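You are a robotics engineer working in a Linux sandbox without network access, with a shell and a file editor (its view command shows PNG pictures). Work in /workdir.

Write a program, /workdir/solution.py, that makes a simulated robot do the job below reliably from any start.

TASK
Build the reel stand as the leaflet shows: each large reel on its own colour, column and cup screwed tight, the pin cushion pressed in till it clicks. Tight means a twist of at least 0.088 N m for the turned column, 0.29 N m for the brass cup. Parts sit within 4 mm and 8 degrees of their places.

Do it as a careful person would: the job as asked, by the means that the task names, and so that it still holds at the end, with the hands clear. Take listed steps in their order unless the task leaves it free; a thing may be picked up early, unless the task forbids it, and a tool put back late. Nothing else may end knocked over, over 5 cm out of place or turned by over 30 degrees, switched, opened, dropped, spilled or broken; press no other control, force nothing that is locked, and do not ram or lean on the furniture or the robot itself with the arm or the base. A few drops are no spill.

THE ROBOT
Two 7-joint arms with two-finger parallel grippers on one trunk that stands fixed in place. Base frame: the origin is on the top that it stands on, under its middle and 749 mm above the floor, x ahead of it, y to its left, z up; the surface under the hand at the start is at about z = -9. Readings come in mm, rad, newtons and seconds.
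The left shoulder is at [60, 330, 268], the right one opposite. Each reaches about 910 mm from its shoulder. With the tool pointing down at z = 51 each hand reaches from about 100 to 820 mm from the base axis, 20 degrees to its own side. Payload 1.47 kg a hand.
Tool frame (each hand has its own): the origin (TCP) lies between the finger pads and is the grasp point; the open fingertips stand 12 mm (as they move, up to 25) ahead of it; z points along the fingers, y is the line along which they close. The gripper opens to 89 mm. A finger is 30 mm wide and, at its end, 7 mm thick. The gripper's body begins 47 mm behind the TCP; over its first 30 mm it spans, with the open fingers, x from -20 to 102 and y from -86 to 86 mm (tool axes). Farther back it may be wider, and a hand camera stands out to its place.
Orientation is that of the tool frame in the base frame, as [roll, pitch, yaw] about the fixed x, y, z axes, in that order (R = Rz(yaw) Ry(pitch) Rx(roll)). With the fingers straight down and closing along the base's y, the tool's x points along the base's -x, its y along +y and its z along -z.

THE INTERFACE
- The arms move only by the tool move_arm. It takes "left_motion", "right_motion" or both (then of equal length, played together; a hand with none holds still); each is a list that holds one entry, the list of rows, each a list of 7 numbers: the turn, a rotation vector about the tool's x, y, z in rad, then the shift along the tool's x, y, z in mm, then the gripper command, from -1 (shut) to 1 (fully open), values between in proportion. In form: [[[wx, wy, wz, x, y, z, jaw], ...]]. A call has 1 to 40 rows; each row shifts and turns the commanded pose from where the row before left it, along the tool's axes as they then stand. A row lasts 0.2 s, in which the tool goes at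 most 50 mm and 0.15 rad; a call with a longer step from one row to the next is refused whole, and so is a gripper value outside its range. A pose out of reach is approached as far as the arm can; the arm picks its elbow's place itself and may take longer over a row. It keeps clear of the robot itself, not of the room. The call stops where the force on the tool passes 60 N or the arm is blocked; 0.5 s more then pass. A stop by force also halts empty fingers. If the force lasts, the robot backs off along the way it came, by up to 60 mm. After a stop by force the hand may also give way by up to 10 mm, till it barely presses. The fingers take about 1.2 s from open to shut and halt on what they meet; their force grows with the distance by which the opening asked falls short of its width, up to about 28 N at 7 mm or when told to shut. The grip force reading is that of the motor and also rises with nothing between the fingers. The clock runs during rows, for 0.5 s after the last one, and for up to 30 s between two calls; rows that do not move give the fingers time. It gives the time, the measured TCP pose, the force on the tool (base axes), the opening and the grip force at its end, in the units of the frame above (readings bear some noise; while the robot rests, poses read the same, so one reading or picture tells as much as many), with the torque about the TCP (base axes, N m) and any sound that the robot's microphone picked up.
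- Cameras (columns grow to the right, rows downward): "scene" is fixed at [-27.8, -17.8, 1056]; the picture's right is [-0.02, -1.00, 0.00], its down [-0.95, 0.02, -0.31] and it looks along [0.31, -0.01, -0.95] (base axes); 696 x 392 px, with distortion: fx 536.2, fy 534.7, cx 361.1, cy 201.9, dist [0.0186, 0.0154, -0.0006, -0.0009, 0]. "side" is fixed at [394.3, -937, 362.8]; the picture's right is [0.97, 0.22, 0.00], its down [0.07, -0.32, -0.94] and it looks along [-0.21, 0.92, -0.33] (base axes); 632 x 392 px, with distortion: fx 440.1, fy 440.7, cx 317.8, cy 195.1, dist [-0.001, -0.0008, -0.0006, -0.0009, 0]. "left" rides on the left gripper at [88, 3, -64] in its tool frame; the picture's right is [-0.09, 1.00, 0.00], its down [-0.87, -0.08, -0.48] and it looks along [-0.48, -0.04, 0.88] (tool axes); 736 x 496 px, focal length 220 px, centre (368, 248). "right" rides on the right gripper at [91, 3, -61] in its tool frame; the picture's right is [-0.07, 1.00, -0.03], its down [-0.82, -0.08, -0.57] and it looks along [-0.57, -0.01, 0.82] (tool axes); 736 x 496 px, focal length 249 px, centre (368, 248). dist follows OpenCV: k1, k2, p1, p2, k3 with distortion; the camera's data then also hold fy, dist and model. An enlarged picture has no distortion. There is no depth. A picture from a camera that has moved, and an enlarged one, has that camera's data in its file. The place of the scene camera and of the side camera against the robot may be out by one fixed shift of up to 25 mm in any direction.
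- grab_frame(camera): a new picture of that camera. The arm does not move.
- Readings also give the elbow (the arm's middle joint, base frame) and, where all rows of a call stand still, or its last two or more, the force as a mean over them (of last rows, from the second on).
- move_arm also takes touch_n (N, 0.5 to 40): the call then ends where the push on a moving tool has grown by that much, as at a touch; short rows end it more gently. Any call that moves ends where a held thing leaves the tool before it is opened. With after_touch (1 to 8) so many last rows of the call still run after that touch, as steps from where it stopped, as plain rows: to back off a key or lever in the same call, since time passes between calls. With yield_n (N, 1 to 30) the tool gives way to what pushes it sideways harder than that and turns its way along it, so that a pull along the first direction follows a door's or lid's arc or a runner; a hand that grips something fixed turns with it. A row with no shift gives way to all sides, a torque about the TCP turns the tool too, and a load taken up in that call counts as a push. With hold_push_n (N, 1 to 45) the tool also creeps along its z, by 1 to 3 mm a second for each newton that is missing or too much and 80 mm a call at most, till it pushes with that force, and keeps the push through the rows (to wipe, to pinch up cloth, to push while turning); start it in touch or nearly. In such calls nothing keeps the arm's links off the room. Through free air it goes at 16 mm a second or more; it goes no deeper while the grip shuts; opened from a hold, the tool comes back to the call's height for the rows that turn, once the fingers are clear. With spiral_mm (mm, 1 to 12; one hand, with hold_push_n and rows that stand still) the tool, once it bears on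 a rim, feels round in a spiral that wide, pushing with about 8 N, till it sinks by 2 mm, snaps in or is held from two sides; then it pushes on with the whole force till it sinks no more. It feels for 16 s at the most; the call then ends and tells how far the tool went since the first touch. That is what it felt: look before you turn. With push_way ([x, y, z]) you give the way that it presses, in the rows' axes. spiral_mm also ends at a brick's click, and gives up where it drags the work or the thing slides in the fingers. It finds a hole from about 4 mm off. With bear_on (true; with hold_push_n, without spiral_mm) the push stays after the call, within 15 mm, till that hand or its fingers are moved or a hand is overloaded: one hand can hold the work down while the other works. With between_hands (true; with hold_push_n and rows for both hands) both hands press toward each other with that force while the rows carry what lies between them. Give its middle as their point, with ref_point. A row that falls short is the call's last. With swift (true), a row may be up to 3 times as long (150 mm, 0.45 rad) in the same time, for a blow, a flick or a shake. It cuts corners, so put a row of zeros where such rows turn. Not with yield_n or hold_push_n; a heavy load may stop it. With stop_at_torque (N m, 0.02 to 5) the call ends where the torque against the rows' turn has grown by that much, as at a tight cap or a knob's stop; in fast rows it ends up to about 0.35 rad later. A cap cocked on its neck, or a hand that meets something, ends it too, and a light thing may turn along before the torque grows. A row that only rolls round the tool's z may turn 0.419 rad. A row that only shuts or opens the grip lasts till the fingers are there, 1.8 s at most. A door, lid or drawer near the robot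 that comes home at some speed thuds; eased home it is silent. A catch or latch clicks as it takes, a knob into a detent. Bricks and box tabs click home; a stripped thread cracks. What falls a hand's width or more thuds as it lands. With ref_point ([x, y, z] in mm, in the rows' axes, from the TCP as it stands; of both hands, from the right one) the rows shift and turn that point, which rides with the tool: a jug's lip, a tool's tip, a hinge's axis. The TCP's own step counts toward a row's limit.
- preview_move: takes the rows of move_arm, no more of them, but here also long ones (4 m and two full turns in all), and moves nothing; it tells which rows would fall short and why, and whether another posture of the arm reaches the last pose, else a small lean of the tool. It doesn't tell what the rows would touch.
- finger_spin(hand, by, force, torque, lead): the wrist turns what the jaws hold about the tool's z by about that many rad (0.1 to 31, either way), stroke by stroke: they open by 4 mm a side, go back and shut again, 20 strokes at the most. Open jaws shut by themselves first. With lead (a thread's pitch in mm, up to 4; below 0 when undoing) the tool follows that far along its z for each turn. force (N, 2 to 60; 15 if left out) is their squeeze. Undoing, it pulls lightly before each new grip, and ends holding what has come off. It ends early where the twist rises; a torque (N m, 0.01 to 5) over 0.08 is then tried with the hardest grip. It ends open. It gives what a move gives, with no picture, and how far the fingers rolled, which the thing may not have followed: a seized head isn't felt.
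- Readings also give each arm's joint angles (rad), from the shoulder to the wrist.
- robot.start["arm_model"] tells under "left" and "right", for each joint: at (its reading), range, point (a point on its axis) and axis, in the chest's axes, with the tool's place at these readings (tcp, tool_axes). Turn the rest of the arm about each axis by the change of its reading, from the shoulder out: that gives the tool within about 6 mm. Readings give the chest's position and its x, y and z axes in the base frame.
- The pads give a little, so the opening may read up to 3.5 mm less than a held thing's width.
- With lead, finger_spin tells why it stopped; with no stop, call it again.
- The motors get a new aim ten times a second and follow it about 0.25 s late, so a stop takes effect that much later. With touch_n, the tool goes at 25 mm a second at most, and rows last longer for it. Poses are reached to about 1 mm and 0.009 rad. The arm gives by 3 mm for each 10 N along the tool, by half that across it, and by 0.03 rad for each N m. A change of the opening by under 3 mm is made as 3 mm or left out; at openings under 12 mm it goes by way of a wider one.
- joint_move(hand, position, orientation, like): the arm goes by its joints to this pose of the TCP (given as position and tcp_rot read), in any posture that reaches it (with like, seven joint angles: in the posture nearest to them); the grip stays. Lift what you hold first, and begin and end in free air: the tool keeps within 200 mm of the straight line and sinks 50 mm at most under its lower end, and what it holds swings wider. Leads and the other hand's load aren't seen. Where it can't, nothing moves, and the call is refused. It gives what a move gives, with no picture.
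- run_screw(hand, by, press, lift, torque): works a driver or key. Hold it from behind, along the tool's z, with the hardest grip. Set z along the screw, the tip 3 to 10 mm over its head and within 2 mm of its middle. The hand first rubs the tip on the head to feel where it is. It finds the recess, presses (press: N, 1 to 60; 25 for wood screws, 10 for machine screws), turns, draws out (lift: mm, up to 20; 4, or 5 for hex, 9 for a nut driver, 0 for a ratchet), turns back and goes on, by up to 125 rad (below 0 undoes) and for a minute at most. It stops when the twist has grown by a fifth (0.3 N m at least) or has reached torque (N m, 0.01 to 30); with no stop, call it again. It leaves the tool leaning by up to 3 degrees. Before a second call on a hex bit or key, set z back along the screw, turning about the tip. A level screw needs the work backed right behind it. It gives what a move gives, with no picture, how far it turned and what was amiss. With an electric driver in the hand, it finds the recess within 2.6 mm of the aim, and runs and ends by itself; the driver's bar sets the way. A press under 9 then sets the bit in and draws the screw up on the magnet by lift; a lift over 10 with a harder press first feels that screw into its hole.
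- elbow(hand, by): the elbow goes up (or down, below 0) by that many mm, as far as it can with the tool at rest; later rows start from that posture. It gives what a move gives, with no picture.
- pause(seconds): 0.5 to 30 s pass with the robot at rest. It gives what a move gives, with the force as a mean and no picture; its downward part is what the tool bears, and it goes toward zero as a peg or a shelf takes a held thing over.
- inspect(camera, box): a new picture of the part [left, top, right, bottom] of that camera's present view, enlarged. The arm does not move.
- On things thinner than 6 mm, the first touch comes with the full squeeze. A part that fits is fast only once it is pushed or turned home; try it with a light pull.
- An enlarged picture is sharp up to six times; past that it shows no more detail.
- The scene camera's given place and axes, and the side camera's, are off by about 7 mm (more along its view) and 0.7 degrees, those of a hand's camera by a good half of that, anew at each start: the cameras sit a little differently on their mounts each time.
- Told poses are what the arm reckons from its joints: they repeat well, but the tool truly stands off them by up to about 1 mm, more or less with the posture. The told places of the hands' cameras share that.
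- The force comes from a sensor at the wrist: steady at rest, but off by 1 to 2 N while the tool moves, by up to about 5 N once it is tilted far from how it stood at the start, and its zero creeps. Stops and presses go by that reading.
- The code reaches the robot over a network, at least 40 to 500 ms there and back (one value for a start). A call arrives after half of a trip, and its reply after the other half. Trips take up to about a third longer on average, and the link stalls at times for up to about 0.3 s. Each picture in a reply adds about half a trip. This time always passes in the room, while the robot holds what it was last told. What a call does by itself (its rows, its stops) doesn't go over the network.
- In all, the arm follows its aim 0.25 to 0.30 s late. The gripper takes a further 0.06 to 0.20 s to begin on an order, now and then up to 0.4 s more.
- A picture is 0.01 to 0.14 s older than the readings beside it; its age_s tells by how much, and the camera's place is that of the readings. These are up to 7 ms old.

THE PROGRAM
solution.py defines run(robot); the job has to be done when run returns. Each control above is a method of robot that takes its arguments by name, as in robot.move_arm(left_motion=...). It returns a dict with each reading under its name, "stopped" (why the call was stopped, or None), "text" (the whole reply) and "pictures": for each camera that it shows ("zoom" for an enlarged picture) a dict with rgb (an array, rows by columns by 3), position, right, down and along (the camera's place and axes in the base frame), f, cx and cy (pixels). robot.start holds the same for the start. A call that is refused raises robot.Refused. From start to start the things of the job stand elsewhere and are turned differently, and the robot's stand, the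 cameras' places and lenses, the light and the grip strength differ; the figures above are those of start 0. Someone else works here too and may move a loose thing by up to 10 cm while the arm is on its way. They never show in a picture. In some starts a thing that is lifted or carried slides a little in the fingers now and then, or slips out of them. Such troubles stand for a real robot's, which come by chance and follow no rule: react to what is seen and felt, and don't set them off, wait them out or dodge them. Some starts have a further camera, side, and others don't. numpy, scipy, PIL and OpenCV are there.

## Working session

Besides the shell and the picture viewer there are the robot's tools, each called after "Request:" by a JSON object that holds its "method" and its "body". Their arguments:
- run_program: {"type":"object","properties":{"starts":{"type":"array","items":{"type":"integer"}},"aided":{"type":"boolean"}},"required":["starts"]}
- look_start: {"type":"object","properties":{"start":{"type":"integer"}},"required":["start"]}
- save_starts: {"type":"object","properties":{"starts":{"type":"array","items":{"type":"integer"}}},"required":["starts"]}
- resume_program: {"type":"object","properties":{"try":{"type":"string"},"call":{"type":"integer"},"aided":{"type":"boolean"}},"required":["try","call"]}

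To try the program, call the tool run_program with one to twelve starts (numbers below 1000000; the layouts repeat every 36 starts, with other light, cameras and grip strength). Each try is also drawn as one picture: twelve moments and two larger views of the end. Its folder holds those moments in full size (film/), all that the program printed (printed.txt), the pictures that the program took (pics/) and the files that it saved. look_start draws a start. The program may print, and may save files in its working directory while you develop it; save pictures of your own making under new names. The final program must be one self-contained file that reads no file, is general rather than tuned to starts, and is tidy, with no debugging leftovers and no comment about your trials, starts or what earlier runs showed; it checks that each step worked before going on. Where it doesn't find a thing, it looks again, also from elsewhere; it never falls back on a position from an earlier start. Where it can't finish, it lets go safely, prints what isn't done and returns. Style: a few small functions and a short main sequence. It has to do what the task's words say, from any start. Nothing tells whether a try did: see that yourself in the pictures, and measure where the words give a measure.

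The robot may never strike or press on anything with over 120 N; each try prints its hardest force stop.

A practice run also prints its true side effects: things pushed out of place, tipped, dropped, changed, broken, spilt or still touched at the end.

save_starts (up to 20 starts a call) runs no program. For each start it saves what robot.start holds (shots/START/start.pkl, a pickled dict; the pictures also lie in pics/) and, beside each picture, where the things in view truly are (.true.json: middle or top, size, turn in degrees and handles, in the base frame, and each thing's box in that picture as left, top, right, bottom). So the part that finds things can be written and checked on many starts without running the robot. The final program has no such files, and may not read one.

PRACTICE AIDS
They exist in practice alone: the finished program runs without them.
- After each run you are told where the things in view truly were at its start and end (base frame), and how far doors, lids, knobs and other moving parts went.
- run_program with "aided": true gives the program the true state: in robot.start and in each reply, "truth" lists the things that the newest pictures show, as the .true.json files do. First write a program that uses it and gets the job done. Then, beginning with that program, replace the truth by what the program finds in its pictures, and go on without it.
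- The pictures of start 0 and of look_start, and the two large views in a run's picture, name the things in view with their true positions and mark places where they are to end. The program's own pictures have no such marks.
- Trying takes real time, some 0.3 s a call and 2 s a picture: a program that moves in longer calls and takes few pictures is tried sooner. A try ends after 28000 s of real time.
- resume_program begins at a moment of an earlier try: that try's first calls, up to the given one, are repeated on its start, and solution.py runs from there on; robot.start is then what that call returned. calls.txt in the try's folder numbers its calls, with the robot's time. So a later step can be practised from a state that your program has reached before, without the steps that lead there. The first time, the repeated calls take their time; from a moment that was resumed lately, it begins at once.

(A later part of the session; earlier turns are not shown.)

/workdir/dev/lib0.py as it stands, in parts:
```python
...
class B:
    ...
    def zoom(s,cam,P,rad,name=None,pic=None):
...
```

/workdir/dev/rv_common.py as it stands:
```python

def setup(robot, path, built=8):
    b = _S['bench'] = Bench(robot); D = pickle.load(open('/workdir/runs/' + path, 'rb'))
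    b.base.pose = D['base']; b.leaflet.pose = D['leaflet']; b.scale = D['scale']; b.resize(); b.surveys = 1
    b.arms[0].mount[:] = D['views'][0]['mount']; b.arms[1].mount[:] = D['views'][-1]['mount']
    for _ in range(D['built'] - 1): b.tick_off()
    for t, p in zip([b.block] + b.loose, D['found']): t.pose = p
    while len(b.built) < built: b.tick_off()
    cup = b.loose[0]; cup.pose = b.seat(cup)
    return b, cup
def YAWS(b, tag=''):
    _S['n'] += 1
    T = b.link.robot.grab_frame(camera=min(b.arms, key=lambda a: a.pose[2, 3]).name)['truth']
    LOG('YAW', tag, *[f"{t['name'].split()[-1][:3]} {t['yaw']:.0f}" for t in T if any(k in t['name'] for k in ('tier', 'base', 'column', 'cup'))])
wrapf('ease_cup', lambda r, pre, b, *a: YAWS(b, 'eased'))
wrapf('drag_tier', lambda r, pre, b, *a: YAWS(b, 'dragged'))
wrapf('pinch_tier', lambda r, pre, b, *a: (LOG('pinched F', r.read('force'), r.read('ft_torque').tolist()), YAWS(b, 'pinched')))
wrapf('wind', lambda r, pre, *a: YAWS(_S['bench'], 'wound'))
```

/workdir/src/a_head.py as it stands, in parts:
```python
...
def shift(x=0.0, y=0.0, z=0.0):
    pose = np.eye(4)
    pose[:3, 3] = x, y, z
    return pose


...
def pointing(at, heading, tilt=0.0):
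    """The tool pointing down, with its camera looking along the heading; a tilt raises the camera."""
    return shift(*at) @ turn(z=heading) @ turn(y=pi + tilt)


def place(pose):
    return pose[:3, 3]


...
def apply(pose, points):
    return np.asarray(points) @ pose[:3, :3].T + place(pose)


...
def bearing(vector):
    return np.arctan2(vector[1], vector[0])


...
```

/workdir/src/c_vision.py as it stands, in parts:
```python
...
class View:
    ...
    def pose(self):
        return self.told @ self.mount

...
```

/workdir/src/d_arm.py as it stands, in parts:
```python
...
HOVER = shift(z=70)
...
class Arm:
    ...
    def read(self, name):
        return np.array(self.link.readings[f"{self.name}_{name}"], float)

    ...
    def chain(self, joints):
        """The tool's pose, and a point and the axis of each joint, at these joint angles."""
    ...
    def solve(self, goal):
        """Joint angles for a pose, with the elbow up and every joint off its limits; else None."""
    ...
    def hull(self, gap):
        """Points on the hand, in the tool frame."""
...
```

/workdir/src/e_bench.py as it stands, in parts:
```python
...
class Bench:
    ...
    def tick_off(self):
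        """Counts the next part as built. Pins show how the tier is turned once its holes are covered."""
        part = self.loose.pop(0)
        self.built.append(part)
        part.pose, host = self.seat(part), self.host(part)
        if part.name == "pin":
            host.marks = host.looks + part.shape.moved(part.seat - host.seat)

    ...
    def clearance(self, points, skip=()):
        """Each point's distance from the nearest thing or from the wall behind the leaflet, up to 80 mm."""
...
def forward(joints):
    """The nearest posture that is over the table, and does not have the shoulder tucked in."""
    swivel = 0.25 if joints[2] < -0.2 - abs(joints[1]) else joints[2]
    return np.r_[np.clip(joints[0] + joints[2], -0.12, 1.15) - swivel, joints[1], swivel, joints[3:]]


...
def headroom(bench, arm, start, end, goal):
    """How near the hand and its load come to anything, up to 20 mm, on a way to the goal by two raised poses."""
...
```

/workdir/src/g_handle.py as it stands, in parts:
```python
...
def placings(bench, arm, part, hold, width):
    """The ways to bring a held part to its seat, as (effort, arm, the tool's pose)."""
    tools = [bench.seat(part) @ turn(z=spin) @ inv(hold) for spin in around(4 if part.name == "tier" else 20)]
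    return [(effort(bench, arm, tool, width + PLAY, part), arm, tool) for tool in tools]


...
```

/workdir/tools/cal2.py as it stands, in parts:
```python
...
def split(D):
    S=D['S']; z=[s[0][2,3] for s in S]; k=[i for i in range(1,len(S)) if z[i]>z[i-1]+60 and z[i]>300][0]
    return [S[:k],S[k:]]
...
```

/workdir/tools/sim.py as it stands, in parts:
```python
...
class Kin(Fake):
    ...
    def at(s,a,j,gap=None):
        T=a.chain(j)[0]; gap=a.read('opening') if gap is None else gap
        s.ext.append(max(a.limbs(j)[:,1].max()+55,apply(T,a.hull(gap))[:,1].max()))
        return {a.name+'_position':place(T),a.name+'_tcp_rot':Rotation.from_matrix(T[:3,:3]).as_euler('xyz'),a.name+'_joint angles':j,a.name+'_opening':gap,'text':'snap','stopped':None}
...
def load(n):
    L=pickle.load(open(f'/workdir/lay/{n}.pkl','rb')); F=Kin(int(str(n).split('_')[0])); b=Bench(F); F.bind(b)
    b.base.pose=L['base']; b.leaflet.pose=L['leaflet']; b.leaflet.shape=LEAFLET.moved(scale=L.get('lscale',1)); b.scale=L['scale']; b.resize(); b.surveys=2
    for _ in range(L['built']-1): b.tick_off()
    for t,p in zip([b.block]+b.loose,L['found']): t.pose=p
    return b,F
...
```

Request:
{"method": "run_program", "body": {"starts": [375,376,377,378,379,380,381,382,383,384]}}

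```text
start 375: the program ran to its end; ended at 1299 s after 867 calls; force stops 0; side effects: none; picture: runs/072_start375/film.png
truly, at the start (base frame, mm): reel stand base middle [349.0, 55.0, 26.0], turned -102.0 degrees; large red reel middle [473.0, 337.0, 22.0], turned -58.0 degrees; large yellow reel middle [504.0, 19.0, 22.0], turned 17.0 degrees; large green reel middle [174.0, 202.0, 22.0], turned 57.0 degrees; large blue reel middle [218.0, 380.0, 22.0], turned -164.0 degrees; large pink reel middle [360.0, -356.0, 22.0], turned 32.0 degrees; upper tier middle [312.0, -129.0, 14.0], turned 8.0 degrees; brass pin middle [447.0, -114.0, 26.0], turned -65.0 degrees; small white reel middle [480.0, 283.0, 15.0], turned -115.0 degrees; brass pin middle [439.0, -149.0, 26.0], turned 23.0 degrees; small white reel middle [131.0, -192.0, 15.0], turned 19.0 degrees; brass pin middle [432.0, -183.0, 26.0], turned 141.0 degrees; small white reel middle [372.0, 358.0, 15.0], turned 91.0 degrees; brass pin middle [424.0, -218.0, 26.0], turned 38.0 degrees; small white reel middle [362.0, -263.0, 15.0], turned -18.0 degrees; turned column middle [179.0, 73.0, 15.0], turned 141.0 degrees
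truly, at the end (base frame, mm): reel stand base middle [348.0, 56.0, 26.0], turned -108.0 degrees; large red reel middle [292.0, 74.0, 39.0], turned -22.0 degrees; large yellow reel middle [314.0, 8.0, 39.0], turned 17.0 degrees; large green reel middle [382.0, 7.0, 39.0], turned -180.0 degrees; large blue reel middle [405.0, 74.0, 39.0], turned -107.0 degrees; large pink reel middle [349.0, 116.0, 39.0], turned 98.0 degrees; upper tier middle [348.0, 56.0, 103.0], turned 72.0 degrees; brass pin middle [307.0, 69.0, 114.0], turned -111.0 degrees; small white reel middle [307.0, 69.0, 119.0], turned -174.0 degrees; brass pin middle [335.0, 15.0, 114.0], turned 53.0 degrees; small white reel middle [390.0, 43.0, 119.0], turned 160.0 degrees; brass pin middle [389.0, 43.0, 114.0], turned 89.0 degrees; small white reel middle [335.0, 15.0, 119.0], turned -20.0 degrees; brass pin middle [362.0, 97.0, 114.0], turned 78.0 degrees; small white reel middle [362.0, 97.0, 119.0], turned 46.0 degrees; turned column middle [348.0, 56.0, 72.0], turned 119.0 degrees
large reel: stopped in row 6 (right hand): the held thing left the tool; the commanded pose is now the measured one
The reel stand is built.

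start 376: the program ran to its end; ended at 1428 s after 899 calls; force stops 0; side effects: none; picture: runs/072_start376/film.png
truly, at the start (base frame, mm): reel stand base middle [253.0, -68.0, 24.0], turned -169.0 degrees; large red reel middle [326.0, 141.0, 19.0], turned -47.0 degrees; large yellow reel middle [512.0, -308.0, 19.0], turned 76.0 degrees; large green reel middle [198.0, -378.0, 19.0], turned -157.0 degrees; large blue reel middle [334.0, 245.0, 19.0], turned 18.0 degrees; large pink reel middle [406.0, 254.0, 19.0], turned -16.0 degrees; upper tier middle [229.0, -262.0, 11.0], turned -47.0 degrees; brass pin middle [428.0, -241.0, 24.0], turned 66.0 degrees; small white reel middle [332.0, -456.0, 12.0], turned 177.0 degrees; brass pin middle [437.0, -277.0, 24.0], turned 136.0 degrees; small white reel middle [269.0, 81.0, 12.0], turned -89.0 degrees; brass pin middle [447.0, -312.0, 24.0], turned 13.0 degrees; small white reel middle [421.0, -24.0, 12.0], turned 107.0 degrees; brass pin middle [456.0, -348.0, 24.0], turned 92.0 degrees; small white reel middle [459.0, 107.0, 12.0], turned -13.0 degrees; turned column middle [133.0, 152.0, 12.0], turned -178.0 degrees
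truly, at the end (base frame, mm): reel stand base middle [254.0, -67.0, 24.0], turned -168.0 degrees; large red reel middle [243.0, -7.0, 37.0], turned -56.0 degrees; large yellow reel middle [194.0, -60.0, 37.0], turned 177.0 degrees; large green reel middle [229.0, -123.0, 37.0], turned -86.0 degrees; large blue reel middle [300.0, -109.0, 37.0], turned -73.0 degrees; large pink reel middle [307.0, -37.0, 37.0], turned -145.0 degrees; upper tier middle [254.0, -68.0, 103.0], turned 12.0 degrees; brass pin middle [245.0, -24.0, 114.0], turned 137.0 degrees; small white reel middle [297.0, -59.0, 119.0], turned 126.0 degrees; brass pin middle [211.0, -77.0, 114.0], turned 139.0 degrees; small white reel middle [245.0, -24.0, 119.0], turned -113.0 degrees; brass pin middle [264.0, -112.0, 114.0], turned -71.0 degrees; small white reel middle [212.0, -77.0, 119.0], turned 91.0 degrees; brass pin middle [298.0, -59.0, 114.0], turned 114.0 degrees; small white reel middle [264.0, -112.0, 119.0], turned -26.0 degrees; turned column middle [254.0, -67.0, 71.0], turned -140.0 degrees
large reel: the large reel does not go home
The reel stand is built.

start 377: the program ran to its end; ended at 1249 s after 799 calls; force stops 0; side effects: none; picture: runs/072_start377/film.png
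truly, at the start (base frame, mm): reel stand base middle [327.0, 17.0, 20.0], turned -96.0 degrees; large red reel middle [202.0, 315.0, 15.0], turned 163.0 degrees; large yellow reel middle [387.0, 324.0, 15.0], turned -171.0 degrees; large green reel middle [484.0, -409.0, 15.0], turned 0.0 degrees; large blue reel middle [380.0, -139.0, 15.0], turned 144.0 degrees; large pink reel middle [255.0, 153.0, 15.0], turned 139.0 degrees; upper tier middle [257.0, -217.0, 7.0], turned -103.0 degrees; brass pin middle [464.0, -173.0, 20.0], turned 73.0 degrees; small white reel middle [149.0, 74.0, 8.0], turned 55.0 degrees; brass pin middle [457.0, -209.0, 20.0], turned -3.0 degrees; small white reel middle [339.0, -450.0, 8.0], turned 46.0 degrees; brass pin middle [450.0, -245.0, 20.0], turned -103.0 degrees; small white reel middle [421.0, 199.0, 8.0], turned -84.0 degrees; brass pin middle [442.0, -281.0, 20.0], turned 19.0 degrees; small white reel middle [123.0, 126.0, 8.0], turned -61.0 degrees; turned column middle [307.0, 219.0, 8.0], turned -26.0 degrees
truly, at the end (base frame, mm): reel stand base middle [328.0, 18.0, 20.0], turned -96.0 degrees; large red reel middle [266.0, 24.0, 33.0], turned -27.0 degrees; large yellow reel middle [303.0, -38.0, 33.0], turned 106.0 degrees; large green reel middle [374.0, -22.0, 33.0], turned 45.0 degrees; large blue reel middle [379.0, 49.0, 33.0], turned 160.0 degrees; large pink reel middle [315.0, 77.0, 33.0], turned 105.0 degrees; upper tier middle [328.0, 19.0, 98.0], turned -6.0 degrees; brass pin middle [284.0, 23.0, 109.0], turned 40.0 degrees; small white reel middle [285.0, 23.0, 114.0], turned 96.0 degrees; brass pin middle [323.0, -26.0, 109.0], turned 58.0 degrees; small white reel middle [333.0, 64.0,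 114.0], turned 71.0 degrees; brass pin middle [372.0, 14.0, 109.0], turned -127.0 degrees; small white reel middle [372.0, 14.0, 114.0], turned -52.0 degrees; brass pin middle [333.0, 63.0, 109.0], turned 81.0 degrees; small white reel middle [324.0, -25.0, 114.0], turned -29.0 degrees; turned column middle [328.0, 18.0, 67.0], turned 59.0 degrees
The reel stand is built.

start 378: the program ran to its end; ended at 1435 s after 916 calls; force stops 0; side effects: none; picture: runs/072_start378/film.png
truly, at the start (base frame, mm): reel stand base middle [246.0, 176.0, 24.0], turned -88.0 degrees; large red reel middle [384.0, 418.0, 19.0], turned -30.0 degrees; large yellow reel middle [417.0, 306.0, 19.0], turned -87.0 degrees; large green reel middle [175.0, 313.0, 19.0], turned -89.0 degrees; large blue reel middle [73.0, 208.0, 19.0], turned -7.0 degrees; large pink reel middle [192.0, 434.0, 19.0], turned 128.0 degrees; upper tier middle [268.0, -5.0, 11.0], turned -66.0 degrees; brass pin middle [404.0, 50.0, 24.0], turned 70.0 degrees; small white reel middle [556.0, -163.0, 12.0], turned -154.0 degrees; brass pin middle [411.0, 15.0, 24.0], turned 26.0 degrees; small white reel middle [271.0, -192.0, 12.0], turned 129.0 degrees; brass pin middle [418.0, -21.0, 24.0], turned -105.0 degrees; small white reel middle [361.0, 133.0, 12.0], turned -166.0 degrees; brass pin middle [424.0, -57.0, 24.0], turned -63.0 degrees; small white reel middle [411.0, -275.0, 12.0], turned 68.0 degrees; turned column middle [271.0, 380.0, 12.0], turned 48.0 degrees
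truly, at the end (base frame, mm): reel stand base middle [252.0, 173.0, 24.0], turned -90.0 degrees; large red reel middle [192.0, 173.0, 37.0], turned -23.0 degrees; large yellow reel middle [232.0, 116.0, 37.0], turned -86.0 degrees; large green reel middle [301.0, 138.0, 37.0], turned -106.0 degrees; large blue reel middle [301.0, 208.0, 37.0], turned 88.0 degrees; large pink reel middle [233.0, 230.0, 37.0], turned -137.0 degrees; upper tier middle [251.0, 173.0, 102.0], turned 0.0 degrees; brass pin middle [207.0, 172.0, 113.0], turned 109.0 degrees; small white reel middle [296.0, 172.0, 118.0], turned 75.0 degrees; brass pin middle [251.0, 128.0, 113.0], turned -17.0 degrees; small white reel middle [252.0, 129.0, 118.0], turned -159.0 degrees; brass pin middle [296.0, 172.0, 113.0], turned -74.0 degrees; small white reel middle [208.0, 172.0, 118.0], turned -152.0 degrees; brass pin middle [251.0, 217.0, 113.0], turned 72.0 degrees; small white reel middle [252.0, 217.0, 118.0], turned 140.0 degrees; turned column middle [252.0, 173.0, 71.0], turned 106.0 degrees
small reel: the fingers did not get hold
The reel stand is built.

start 379: the program ran to its end; ended at 1232 s after 810 calls; force stops 0; side effects: none; picture: runs/072_start379/film.png
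truly, at the start (base frame, mm): reel stand base middle [214.0, 42.0, 26.0], turned 107.0 degrees; large red reel middle [452.0, -317.0, 21.0], turned -25.0 degrees; large yellow reel middle [106.0, 230.0, 21.0], turned 59.0 degrees; large green reel middle [404.0, 145.0, 21.0], turned 167.0 degrees; large blue reel middle [455.0, 237.0, 21.0], turned -59.0 degrees; large pink reel middle [437.0, 376.0, 21.0], turned 55.0 degrees; upper tier middle [258.0, -153.0, 13.0], turned 145.0 degrees; brass pin middle [246.0, 394.0, 26.0], turned 166.0 degrees; small white reel middle [233.0, 279.0, 14.0], turned 168.0 degrees; brass pin middle [210.0, 394.0, 26.0], turned 71.0 degrees; small white reel middle [327.0, 307.0, 14.0], turned 64.0 degrees; brass pin middle [174.0, 394.0, 26.0], turned 49.0 degrees; small white reel middle [472.0, -16.0, 14.0], turned -108.0 degrees; brass pin middle [138.0, 394.0, 26.0], turned 115.0 degrees; small white reel middle [308.0, 228.0, 14.0], turned 54.0 degrees; turned column middle [400.0, -124.0, 14.0], turned -81.0 degrees
truly, at the end (base frame, mm): reel stand base middle [215.0, 42.0, 26.0], turned 106.0 degrees; large red reel middle [273.0, 59.0, 39.0], turned 10.0 degrees; large yellow reel middle [216.0, 101.0, 39.0], turned -179.0 degrees; large green reel middle [158.0, 62.0, 39.0], turned -105.0 degrees; large blue reel middle [178.0, -6.0, 39.0], turned 163.0 degrees; large pink reel middle [249.0, -8.0, 39.0], turned -25.0 degrees; upper tier middle [215.0, 41.0, 103.0], turned -164.0 degrees; brass pin middle [257.0, 53.0, 114.0], turned -2.0 degrees; small white reel middle [203.0, 84.0, 119.0], turned 129.0 degrees; brass pin middle [202.0, 84.0, 114.0], turned -2.0 degrees; small white reel middle [227.0, -1.0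, 119.0], turned 8.0 degrees; brass pin middle [172.0, 29.0, 114.0], turned 83.0 degrees; small white reel middle [173.0, 29.0, 119.0], turned -34.0 degrees; brass pin middle [227.0, -1.0, 114.0], turned 1.0 degrees; small white reel middle [257.0, 53.0, 119.0], turned 17.0 degrees; turned column middle [215.0, 42.0, 72.0], turned -56.0 degrees
The reel stand is built.

start 380: the program ran to its end; ended at 1256 s after 856 calls; force stops 0; side effects: rs silk1 is still touched; reels leaflet is still touched; picture: runs/072_start380/film.png
truly, at the start (base frame, mm): reel stand base middle [193.0, 145.0, 21.0], turned -166.0 degrees; large red reel middle [42.0, 231.0, 16.0], turned 137.0 degrees; large yellow reel middle [16.0, 79.0, 16.0], turned 127.0 degrees; large green reel middle [326.0, 40.0, 16.0], turned 148.0 degrees; large blue reel middle [346.0, 206.0, 16.0], turned 175.0 degrees; large pink reel middle [359.0, 432.0, 16.0], turned -146.0 degrees; upper tier middle [125.0, -99.0, 9.0], turned 75.0 degrees; brass pin middle [301.0, -34.0, 21.0], turned -53.0 degrees; small white reel middle [328.0, 157.0, 10.0], turned -159.0 degrees; brass pin middle [299.0, -67.0, 21.0], turned -74.0 degrees; small white reel middle [152.0, -318.0, 10.0], turned 117.0 degrees; brass pin middle [297.0, -101.0, 21.0], turned -22.0 degrees; small white reel middle [226.0, -19.0, 10.0], turned -128.0 degrees; brass pin middle [295.0, -134.0, 21.0], turned -136.0 degrees; small white reel middle [442.0, 327.0, 10.0], turned -123.0 degrees; turned column middle [348.0, 308.0, 10.0], turned -68.0 degrees
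truly, at the end (base frame, mm): reel stand base middle [191.0, 141.0, 21.0], turned 171.0 degrees; large red reel middle [200.0, 195.0, 33.0], turned -116.0 degrees; large yellow reel middle [142.0, 165.0, 33.0], turned -146.0 degrees; large green reel middle [153.0, 102.0, 33.0], turned 121.0 degrees; large blue reel middle [217.0, 92.0, 33.0], turned 67.0 degrees; large pink reel middle [246.0, 149.0, 33.0], turned -100.0 degrees; upper tier middle [191.0, 140.0, 92.0], turned 81.0 degrees; brass pin middle [198.0, 181.0, 102.0], turned -96.0 degrees; small white reel middle [198.0, 180.0, 107.0], turned -60.0 degrees; brass pin middle [151.0, 146.0, 102.0], turned -29.0 degrees; small white reel middle [542.0, -57.0, 222.0], turned 160.0 degrees; brass pin middle [185.0, 100.0, 102.0], turned -65.0 degrees; small white reel middle [151.0, 147.0, 107.0], turned -103.0 degrees; brass pin middle [231.0, 134.0, 102.0], turned -89.0 degrees; small white reel middle [185.0, 101.0, 107.0], turned 15.0 degrees; turned column middle [191.0, 141.0, 63.0], turned -148.0 degrees
small reel: stopped (left hand): the arm was blocked (hand on something outside); the commanded pose is now the measured one
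small reel: stopped in row 2 (left hand): the arm was blocked (hand on something outside); the commanded pose is now the measured one
small reel: stopped in row 3 (left hand): the arm was blocked (hand on something outside); the commanded pose is now the measured one
small reel: stopped in row 3 (left hand): the arm was blocked (hand on something outside); the commanded pose is now the measured one
small reel: stopped in row 3 (left hand): the arm was blocked (hand on something outside); the commanded pose is now the measured one
small reel: stopped in row 3 (left hand): the arm was blocked (hand on something outside); the commanded pose is now the measured one
small reel: stopped in row 3 (left hand): the arm was blocked (hand on something outside); the commanded pose is now the measured one
small reel: stopped in row 3 (left hand): the arm was blocked (hand on something outside); the commanded pose is now the measured one
small reel: stopped in row 3 (left hand): the arm was blocked (hand on something outside); the commanded pose is now the measured one
Stopped, as the small reel could not be fitted. Not done: small reel, cushion.
The hands could not be cleared: stopped in row 3 (left hand): the arm was blocked (hand on something outside); the commanded pose is now the measured one.

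start 381: the program ran to its end; ended at 1565 s after 919 calls; force stops 0; side effects: none; picture: runs/072_start381/film.png
truly, at the start (base frame, mm): reel stand base middle [308.0, -32.0, 19.0], turned -92.0 degrees; large red reel middle [242.0, 359.0, 14.0], turned 99.0 degrees; large yellow reel middle [110.0, 41.0, 14.0], turned 38.0 degrees; large green reel middle [62.0, 188.0, 14.0], turned -53.0 degrees; large blue reel middle [242.0, 168.0, 14.0], turned 68.0 degrees; large pink reel middle [457.0, -375.0, 14.0], turned 109.0 degrees; upper tier middle [310.0, -244.0, 6.0], turned -77.0 degrees; brass pin middle [416.0, -149.0, 19.0], turned 156.0 degrees; small white reel middle [352.0, -432.0, 7.0], turned -90.0 degrees; brass pin middle [416.0, -187.0, 19.0], turned -15.0 degrees; small white reel middle [192.0, -466.0, 7.0], turned 16.0 degrees; brass pin middle [416.0, -225.0, 19.0], turned 50.0 degrees; small white reel middle [361.0, 223.0, 7.0], turned 37.0 degrees; brass pin middle [416.0, -263.0, 19.0], turned -14.0 degrees; small white reel middle [126.0, -171.0, 7.0], turned -47.0 degrees; turned column middle [475.0, -188.0, 7.0], turned 83.0 degrees
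truly, at the end (base frame, mm): reel stand base middle [310.0, -30.0, 19.0], turned -92.0 degrees; large red reel middle [248.0, -27.0, 33.0], turned -60.0 degrees; large yellow reel middle [289.0, -89.0, 33.0], turned 35.0 degrees; large green reel middle [360.0, -70.0, 33.0], turned 66.0 degrees; large blue reel middle [363.0, 5.0, 33.0], turned 60.0 degrees; large pink reel middle [293.0, 32.0, 33.0], turned -159.0 degrees; upper tier middle [311.0, -30.0, 101.0], turned -2.0 degrees; brass pin middle [265.0, -28.0, 113.0], turned 110.0 degrees; small white reel middle [358.0, -32.0, 118.0], turned -146.0 degrees; brass pin middle [309.0, -77.0, 113.0], turned 36.0 degrees; small white reel middle [313.0, 18.0, 118.0], turned -77.0 degrees; brass pin middle [358.0, -32.0, 113.0], turned 31.0 degrees; small white reel middle [309.0, -76.0, 118.0], turned -38.0 degrees; brass pin middle [313.0, 17.0, 113.0], turned 53.0 degrees; small white reel middle [264.0, -28.0, 118.0], turned -68.0 degrees; turned column middle [310.0, -30.0, 68.0], turned -96.0 degrees
The reel stand is built.

start 382: the program ran to its end; ended at 1410 s after 887 calls; force stops 0; side effects: none; picture: runs/072_start382/film.png
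truly, at the start (base frame, mm): reel stand base middle [272.0, -41.0, 20.0], turned -73.0 degrees; large red reel middle [274.0, -399.0, 15.0], turned 114.0 degrees; large yellow reel middle [105.0, 235.0, 15.0], turned 58.0 degrees; large green reel middle [481.0, -254.0, 15.0], turned -66.0 degrees; large blue reel middle [376.0, 95.0, 15.0], turned 153.0 degrees; large pink reel middle [67.0, 137.0, 15.0], turned -81.0 degrees; upper tier middle [228.0, -234.0, 6.0], turned -163.0 degrees; brass pin middle [424.0, -145.0, 20.0], turned -96.0 degrees; small white reel middle [346.0, -228.0, 7.0], turned -87.0 degrees; brass pin middle [420.0, -182.0, 20.0], turned 101.0 degrees; small white reel middle [422.0, -420.0, 7.0], turned -160.0 degrees; brass pin middle [416.0, -220.0, 20.0], turned -105.0 degrees; small white reel middle [510.0, 99.0, 7.0], turned 12.0 degrees; brass pin middle [412.0, -257.0, 20.0], turned 31.0 degrees; small white reel middle [316.0, 332.0, 7.0], turned -89.0 degrees; turned column middle [295.0, 221.0, 7.0], turned -148.0 degrees
truly, at the end (base frame, mm): reel stand base middle [274.0, -42.0, 20.0], turned -73.0 degrees; large red reel middle [214.0, -61.0, 33.0], turned 53.0 degrees; large yellow reel middle [273.0, -104.0, 33.0], turned 54.0 degrees; large green reel middle [334.0, -61.0, 33.0], turned -48.0 degrees; large blue reel middle [312.0, 9.0, 33.0], turned 166.0 degrees; large pink reel middle [237.0, 10.0, 33.0], turned -25.0 degrees; upper tier middle [274.0, -42.0, 100.0], turned -163.0 degrees; brass pin middle [230.0, -56.0, 112.0], turned -113.0 degrees; small white reel middle [230.0, -55.0, 117.0], turned -52.0 degrees; brass pin middle [288.0, -86.0, 112.0], turned -179.0 degrees; small white reel middle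 [261.0, 2.0, 117.0], turned -105.0 degrees; brass pin middle [317.0, -28.0, 112.0], turned -105.0 degrees; small white reel middle [288.0, -85.0, 117.0], turned 24.0 degrees; brass pin middle [260.0, 2.0, 112.0], turned 122.0 degrees; small white reel middle [318.0, -28.0, 117.0], turned -76.0 degrees; turned column middle [274.0, -42.0, 68.0], turned 128.0 degrees
tier: stopped in row 5 (right hand): the held thing left the tool; the commanded pose is now the measured one
The reel stand is built.

start 383: the program ran to its end; ended at 2012 s after 1147 calls; force stops 0; side effects: none; picture: runs/072_start383/film.png
truly, at the start (base frame, mm): reel stand base middle [319.0, 7.0, 23.0], turned -96.0 degrees; large red reel middle [506.0, -270.0, 18.0], turned 161.0 degrees; large yellow reel middle [162.0, 37.0, 18.0], turned -179.0 degrees; large green reel middle [318.0, 272.0, 18.0], turned -150.0 degrees; large blue reel middle [171.0, 344.0, 18.0], turned 170.0 degrees; large pink reel middle [472.0, 59.0, 18.0], turned 152.0 degrees; upper tier middle [218.0, -251.0, 10.0], turned -62.0 degrees; brass pin middle [363.0, -144.0, 23.0], turned 79.0 degrees; small white reel middle [438.0, -297.0, 11.0], turned -178.0 degrees; brass pin middle [381.0, -175.0, 23.0], turned -8.0 degrees; small white reel middle [455.0, 270.0, 11.0], turned -7.0 degrees; brass pin middle [399.0, -206.0, 23.0], turned 5.0 degrees; small white reel middle [261.0, 168.0, 11.0], turned 159.0 degrees; brass pin middle [417.0, -237.0, 23.0], turned 175.0 degrees; small white reel middle [101.0, -236.0, 11.0], turned 6.0 degrees; turned column middle [396.0, 158.0, 11.0], turned -55.0 degrees
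truly, at the end (base frame, mm): reel stand base middle [319.0, 8.0, 23.0], turned -98.0 degrees; large red reel middle [260.0, 16.0, 36.0], turned 130.0 degrees; large yellow reel middle [292.0, -46.0, 36.0], turned 135.0 degrees; large green reel middle [363.0, -33.0, 36.0], turned 167.0 degrees; large blue reel middle [309.0, 67.0, 36.0], turned -79.0 degrees; large pink reel middle [372.0, 36.0, 36.0], turned -120.0 degrees; upper tier middle [318.0, 8.0, 99.0], turned -7.0 degrees; brass pin middle [275.0, 13.0, 110.0], turned 41.0 degrees; small white reel middle [325.0, 50.0, 115.0], turned -45.0 degrees; brass pin middle [313.0, -36.0, 110.0], turned 42.0 degrees; small white reel middle [361.0, 2.0, 115.0], turned 1.0 degrees; brass pin middle [362.0, 2.0, 110.0], turned -31.0 degrees; small white reel middle [274.0, 13.0, 115.0], turned -179.0 degrees; brass pin middle [324.0, 51.0, 110.0], turned -110.0 degrees; small white reel middle [313.0, -36.0, 115.0], turned -144.0 degrees; turned column middle [319.0, 8.0, 69.0], turned 66.0 degrees
large reel: stopped in row 6 (left hand): the held thing left the tool; the commanded pose is now the measured one
large reel: the fingers were held up on their way
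large reel: the fingers were held up on their way
large reel: the fingers were held up on their way
large reel: the large reel is not to be seen
large reel: the large reel is not where it was seen
The reel stand is built.

start 384: the program ran to its end; ended at 1259 s after 791 calls; force stops 0; side effects: none; picture: runs/072_start384/film.png
truly, at the start (base frame, mm): reel stand base middle [268.0, -90.0, 22.0], turned -105.0 degrees; large red reel middle [380.0, -39.0, 18.0], turned 65.0 degrees; large yellow reel middle [284.0, -459.0, 18.0], turned 99.0 degrees; large green reel middle [448.0, 104.0, 18.0], turned -127.0 degrees; large blue reel middle [284.0, -348.0, 18.0], turned -135.0 degrees; large pink reel middle [272.0, 167.0, 18.0], turned 154.0 degrees; upper tier middle [24.0, -161.0, 10.0], turned -34.0 degrees; brass pin middle [361.0, -275.0, 22.0], turned -58.0 degrees; small white reel middle [139.0, 115.0, 11.0], turned -10.0 degrees; brass pin middle [361.0, -308.0, 22.0], turned 12.0 degrees; small white reel middle [221.0, 67.0, 11.0], turned 119.0 degrees; brass pin middle [361.0, -342.0, 22.0], turned 50.0 degrees; small white reel middle [133.0, -463.0, 11.0], turned 3.0 degrees; brass pin middle [362.0, -376.0, 22.0], turned 36.0 degrees; small white reel middle [240.0, -297.0, 11.0], turned 1.0 degrees; turned column middle [248.0, 283.0, 11.0], turned 175.0 degrees
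truly, at the end (base frame, mm): reel stand base middle [269.0, -90.0, 22.0], turned -105.0 degrees; large red reel middle [214.0, -75.0, 35.0], turned 27.0 degrees; large yellow reel middle [238.0, -136.0, 35.0], turned 63.0 degrees; large green reel middle [304.0, -134.0, 35.0], turned -71.0 degrees; large blue reel middle [321.0, -71.0, 35.0], turned -63.0 degrees; large pink reel middle [266.0, -34.0, 35.0], turned 123.0 degrees; upper tier middle [269.0, -91.0, 94.0], turned 74.0 degrees; brass pin middle [229.0, -80.0, 105.0], turned -78.0 degrees; small white reel middle [257.0, -131.0, 109.0], turned -112.0 degrees; brass pin middle [257.0, -130.0, 105.0], turned 81.0 degrees; small white reel middle [229.0, -79.0, 109.0], turned 23.0 degrees; brass pin middle [309.0, -102.0, 105.0], turned 30.0 degrees; small white reel middle [280.0, -52.0, 109.0], turned -105.0 degrees; brass pin middle [280.0, -51.0, 105.0], turned 133.0 degrees; small white reel middle [309.0, -102.0, 109.0], turned 112.0 degrees; turned column middle [269.0, -90.0, 65.0], turned -103.0 degrees
The reel stand is built.
```

View /workdir/runs/072_start383/film.png

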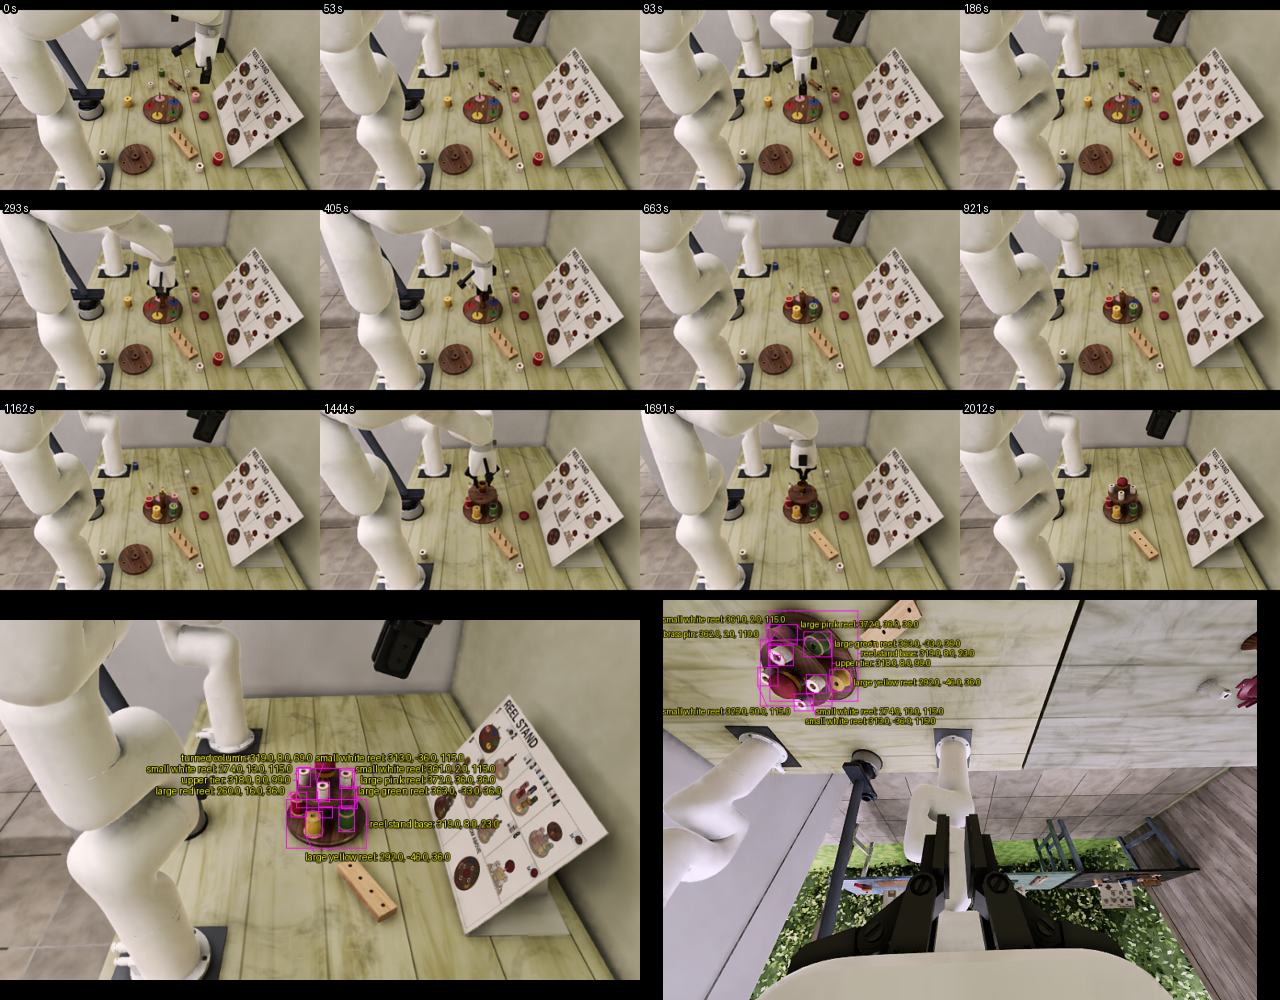

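View /workdir/runs/072_start380/film.png

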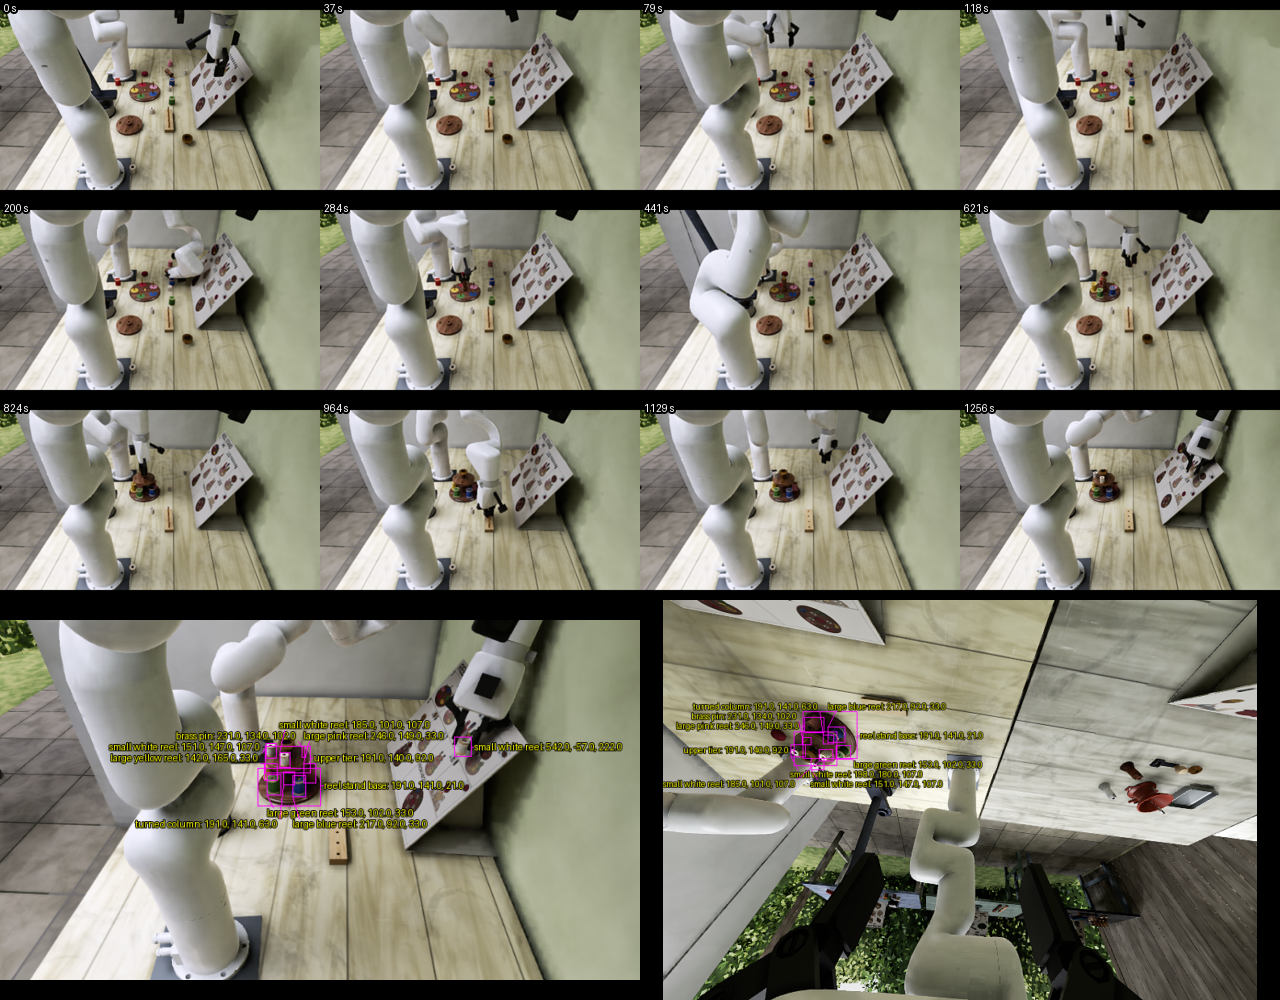

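```bash
cd /workdir; tail -45 runs/072_start380/calls.txt | tr '\n' ';'; ls runs/072_start380/pics | tail -8; echo; grep -c . runs/072_start383/calls.txt; ls runs/072_start383/pics/*.png | sed 's/.*\///; s/_zoom.png//' | sort -n | tr '\n' ' '
```

```text
792 1199.0 s move_arm;793 1201.0 s joint_move;794 1201.9 s move_arm;795 1203.0 s joint_move;796 1206.1 s joint_move;797 1208.4 s joint_move;798 1210.2 s joint_move;799 1211.9 s joint_move;800 1213.7 s move_arm;801 1213.8 s preview_move;802 1214.9 s joint_move;803 1216.0 s joint_move;804 1216.2 s preview_move;805 1218.2 s move_arm;806 1219.3 s joint_move;807 1221.5 s joint_move;808 1222.9 s joint_move;809 1225.1 s move_arm;810 1225.2 s preview_move;811 1225.2 s inspect;812 1226.3 s move_arm;813 1229.9 s move_arm;814 1230.7 s move_arm;815 1232.1 s move_arm;816 1234.0 s move_arm;817 1235.9 s move_arm;818 1237.9 s joint_move;819 1238.9 s move_arm;820 1239.8 s move_arm;821 1240.8 s move_arm;822 1241.9 s move_arm;823 1243.1 s move_arm;824 1244.2 s move_arm;825 1245.4 s move_arm;826 1246.5 s move_arm;827 1247.3 s move_arm;828 1248.3 s move_arm;829 1249.1 s move_arm;830 1250.1 s move_arm;831 1250.9 s move_arm;832 1252.0 s move_arm;833 1252.8 s move_arm;834 1253.8 s move_arm;835 1254.6 s move_arm;836 1255.7 s move_arm;829_zoom.json
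829_zoom.png
835_zoom.json
835_zoom.png
836_zoom.json
836_zoom.png
887_zoom.json
887_zoom.png

1145
000_left.png 000_right.png 000_scene.png 000_side.png 001_left.png 002_right.png 026 029 033 036 046 050 053 057 066 070 075 078 083 087 091 101 104 108 112 117 122 126 137 164 175 299 300 306 316 323 324 338 348 355 356 361 373 379 380 385 404 408 411 415 422 425 428 432 442 457 460 463 466 473 476 479 482 497 514 517 520 524 531 534 537 540 577 591 594 597 602 609 612 615 619 631 634 637 640 648 651 654 657 666 676 682 683 688 701 704 707 710 717 720 723 727 737 747 753 754 760 771 777 778 782 791 800 801 810 937 938 939 940 944 954 960 961 965 976 982 983 987 997 1003 1004 1008 1018 1025 1026 1035 1045 1051 1052 1065 1076 1082 1083 1092 1101 1107 1108 1117 1128 1134 1135 1139 1152 1161 1166 1172 1178 1179 1183 1184 1185 1189 1190 1191 1195 1196 1197 1201 1202 1203 
```

```bash
cd /workdir; cat > /tmp/t1.py <<'EOF'
import sys; sys.argv=['x']
exec(open('/workdir/tools/sim.py').read())
b,F=load(20)
arm=b.arms[0]
print('leaflet',place(b.leaflet.pose),np.degrees(bearing(b.leaflet.pose[:,0])),norm(b.leaflet.pose[:3,0]))
import json
fs=sorted(glob.glob('runs/072_start380/pics/*zoom.json'),key=lambda f:int(os.path.basename(f).split('_')[0])); print(fs[-1], json.load(open(fs[-1])))
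for z in (30,100,160,200,240,300,400):
    s=arm.solve(pointing((152,-318,z),1.5)); 
    if s is None: print(z,None); continue
    print(z,s.round(2),place(arm.chain(forward(s))[0]), b.clearance(apply(arm.chain(forward(s))[0],arm.hull(25))).min())
EOF
python3 /tmp/t1.py; cat > dev/rv.py <<'EOF'

def run(robot):
    print({k: v for k, v in robot.start.items() if k.startswith('left')})
EOF
tools/mk dev/hooks.py dev/rv_common.py dev/rv.py
```

```text
leaflet [437.    79.    -4.17] -6.875493541569869 1.0
runs/072_start380/pics/887_zoom.json {'position': [265.6, -293.0, 136.3], 'right': [0.2651, -0.9633, -0.0425], 'down': [-0.6221, -0.2046, 0.7557], 'along': [-0.7367, -0.1739, -0.6536], 'f': 1379.3, 'cx': 401.5, 'cy': 395.5, 'age_s': 0.106}
30 None
100 None
160 None
200 None
240 None
300 None
400 None
1662 /workdir/solution.py
```

Request:
{"method": "resume_program", "body": {"try": "072_start380", "call": 816, "aided": true}}

```text
start 380: the program ran to its end; ended at 1222 s after 0 calls; force stops 0; side effects: rs silk1 is still touched; picture: runs/073_start380/film.png
truly, at the start (base frame, mm): reel stand base middle [193.0, 145.0, 21.0], turned -166.0 degrees; large red reel middle [42.0, 231.0, 16.0], turned 137.0 degrees; large yellow reel middle [16.0, 79.0, 16.0], turned 127.0 degrees; large green reel middle [326.0, 40.0, 16.0], turned 148.0 degrees; large blue reel middle [346.0, 206.0, 16.0], turned 175.0 degrees; large pink reel middle [359.0, 432.0, 16.0], turned -146.0 degrees; upper tier middle [125.0, -99.0, 9.0], turned 75.0 degrees; brass pin middle [301.0, -34.0, 21.0], turned -53.0 degrees; small white reel middle [328.0, 157.0, 10.0], turned -159.0 degrees; brass pin middle [299.0, -67.0, 21.0], turned -74.0 degrees;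 small white reel middle [152.0, -318.0, 10.0], turned 117.0 degrees; brass pin middle [297.0, -101.0, 21.0], turned -22.0 degrees; small white reel middle [226.0, -19.0, 10.0], turned -128.0 degrees; brass pin middle [295.0, -134.0, 21.0], turned -136.0 degrees; small white reel middle [442.0, 327.0, 10.0], turned -123.0 degrees; turned column middle [348.0, 308.0, 10.0], turned -68.0 degrees
truly, at the end (base frame, mm): reel stand base middle [191.0, 140.0, 21.0], turned 173.0 degrees; large red reel middle [197.0, 194.0, 33.0], turned -113.0 degrees; large yellow reel middle [141.0, 163.0, 33.0], turned -145.0 degrees; large green reel middle [154.0, 100.0, 33.0], turned 121.0 degrees; large blue reel middle [218.0, 92.0, 33.0], turned 70.0 degrees; large pink reel middle [245.0, 150.0, 33.0], turned -99.0 degrees; upper tier middle [191.0, 139.0, 92.0], turned 84.0 degrees; brass pin middle [178.0, 182.0, 96.0], turned -95.0 degrees; small white reel middle [200.0, 179.0, 110.0], turned -62.0 degrees; brass pin middle [148.0, 125.0, 96.0], turned -6.0 degrees; small white reel middle [151.0, -317.0, 80.0], turned 119.0 degrees; brass pin middle [205.0, 96.0, 96.0], turned -100.0 degrees; small white reel middle [155.0, 149.0, 110.0], turned -86.0 degrees; brass pin middle [231.0, 135.0, 102.0], turned -88.0 degrees; small white reel middle [184.0, 105.0, 110.0], turned 26.0 degrees; turned column middle [191.0, 140.0, 63.0], turned -146.0 degrees
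{'left_position': [166.2, -312.8, 100.0], 'left_tcp_rot': [-3.138, 0.3, 0.263], 'left_force': [-0.2, 0.2, -0.1], 'left_ft_torque': [-0.02, 0.01, -0.01], 'left_opening': 22.4, 'left_finger_force': 27.5, 'left_joint angles': [0.585, 1.306, 1.388, 1.29, -0.997, 1.332, 2.053], 'left_elbow': [270.1, 130.2, 335.0], "left joints allow a turn about the tool's z of": [0.175, 0.0]}
```

```bash
cd /workdir; cat > /tmp/t1.py <<'EOF'
import sys; sys.argv=['x']
exec(open('/workdir/tools/sim.py').read())
b,F=load(20)
arm=b.arms[0]
while len(b.built)<16: b.tick_off()
now=np.array([0.585, 1.306, 1.388, 1.29, -0.997, 1.332, 2.053])
b.link.readings.update(F.at(arm,now,22.4)); arm.gap=22.4
part=b.loose[0]; arm.load=part; arm.hold=inv(arm.pose)@shift(151,-317,80-part.height/2); part.pose=None
print(arm.solve(arm.pose))
ops=sorted(placings(b,arm,part,arm.hold,22),key=lambda o:o[0])
for c,_,tool in ops[:2]:
  goal=HOVER@tool; print(c,place(goal),arm.solve(goal))
  for floor in (0,160,200,240,300,400):
    ends=[shift(z=max(0, floor - pose[2, 3])) @ pose for pose in (arm.pose, goal)]
    s,e=arm.solve(ends[0]),arm.solve(ends[1])
    print(floor,headroom(b,arm,*ends,goal),s,e,None if s is None else place(arm.chain(forward(s))[0]))
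EOF
python3 /tmp/t1.py
```

```text
[ 0.87  0.87  0.67  1.35 -0.22  1.05  1.71]
1.746180973533861 [246.97 157.76 197.51] [-0.25 -0.73  0.69  2.58  0.56  1.49  0.3 ]
0 -149.4617487175289 [ 0.87  0.87  0.67  1.35 -0.22  1.05  1.71] [-0.25 -0.73  0.69  2.58  0.56  1.49  0.3 ] [ 398.6  -226.77  100.21]
160 0.8279689088160609 [ 0.88  0.8   0.67  1.28 -0.17  1.17  1.71] [-0.25 -0.73  0.69  2.58  0.56  1.49  0.3 ] [ 407.01 -221.56  160.  ]
200 6.106916855980103 [ 0.89  0.77  0.69  1.2  -0.17  1.27  1.72] [-0.25 -0.73  0.69  2.58  0.56  1.5   0.3 ] [ 419.24 -213.68  200.  ]
240 7.804393791780058 [ 0.89  0.77  0.72  1.1  -0.18  1.38  1.74] [-0.25 -0.75  0.63  2.48  0.52  1.61  0.32] [ 441.87 -198.03  240.  ]
300 -24.504729811008957 [ 0.91  0.85  0.9   0.85 -0.34  1.59  1.81] [-0.25 -0.74  0.56  2.32  0.47  1.77  0.35] [ 535.28 -115.81  300.  ]
400 -inf None [-0.25 -0.65  0.48  2.    0.41  2.    0.42] None
2.0733061784783273 [245.36 162.07 197.51] [-0.25 -0.8   0.64  2.64  0.63  1.49  0.53]
0 -149.4617487175289 [ 0.87  0.87  0.67  1.35 -0.22  1.05  1.71] [-0.25 -0.8   0.64  2.64  0.63  1.49  0.53] [ 398.6  -226.77  100.21]
160 0.8279689088160609 [ 0.88  0.8   0.67  1.28 -0.17  1.17  1.71] [-0.25 -0.8   0.64  2.64  0.63  1.49  0.53] [ 407.01 -221.56  160.  ]
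200 6.106916855980103 [ 0.89  0.77  0.69  1.2  -0.17  1.27  1.72] [-0.25 -0.8   0.63  2.64  0.62  1.49  0.53] [ 419.24 -213.68  200.  ]
240 7.804393791780058 [ 0.89  0.77  0.72  1.1  -0.18  1.38  1.74] [-0.25 -0.82  0.57  2.54  0.58  1.61  0.56] [ 441.87 -198.03  240.  ]
300 -24.504729811008957 [ 0.91  0.85  0.9   0.85 -0.34  1.59  1.81] [-0.25 -0.8   0.5   2.38  0.52  1.75  0.6 ] [ 535.28 -115.81  300.  ]
400 -inf None [-0.25 -0.71  0.42  2.06  0.46  1.98  0.68] None
```

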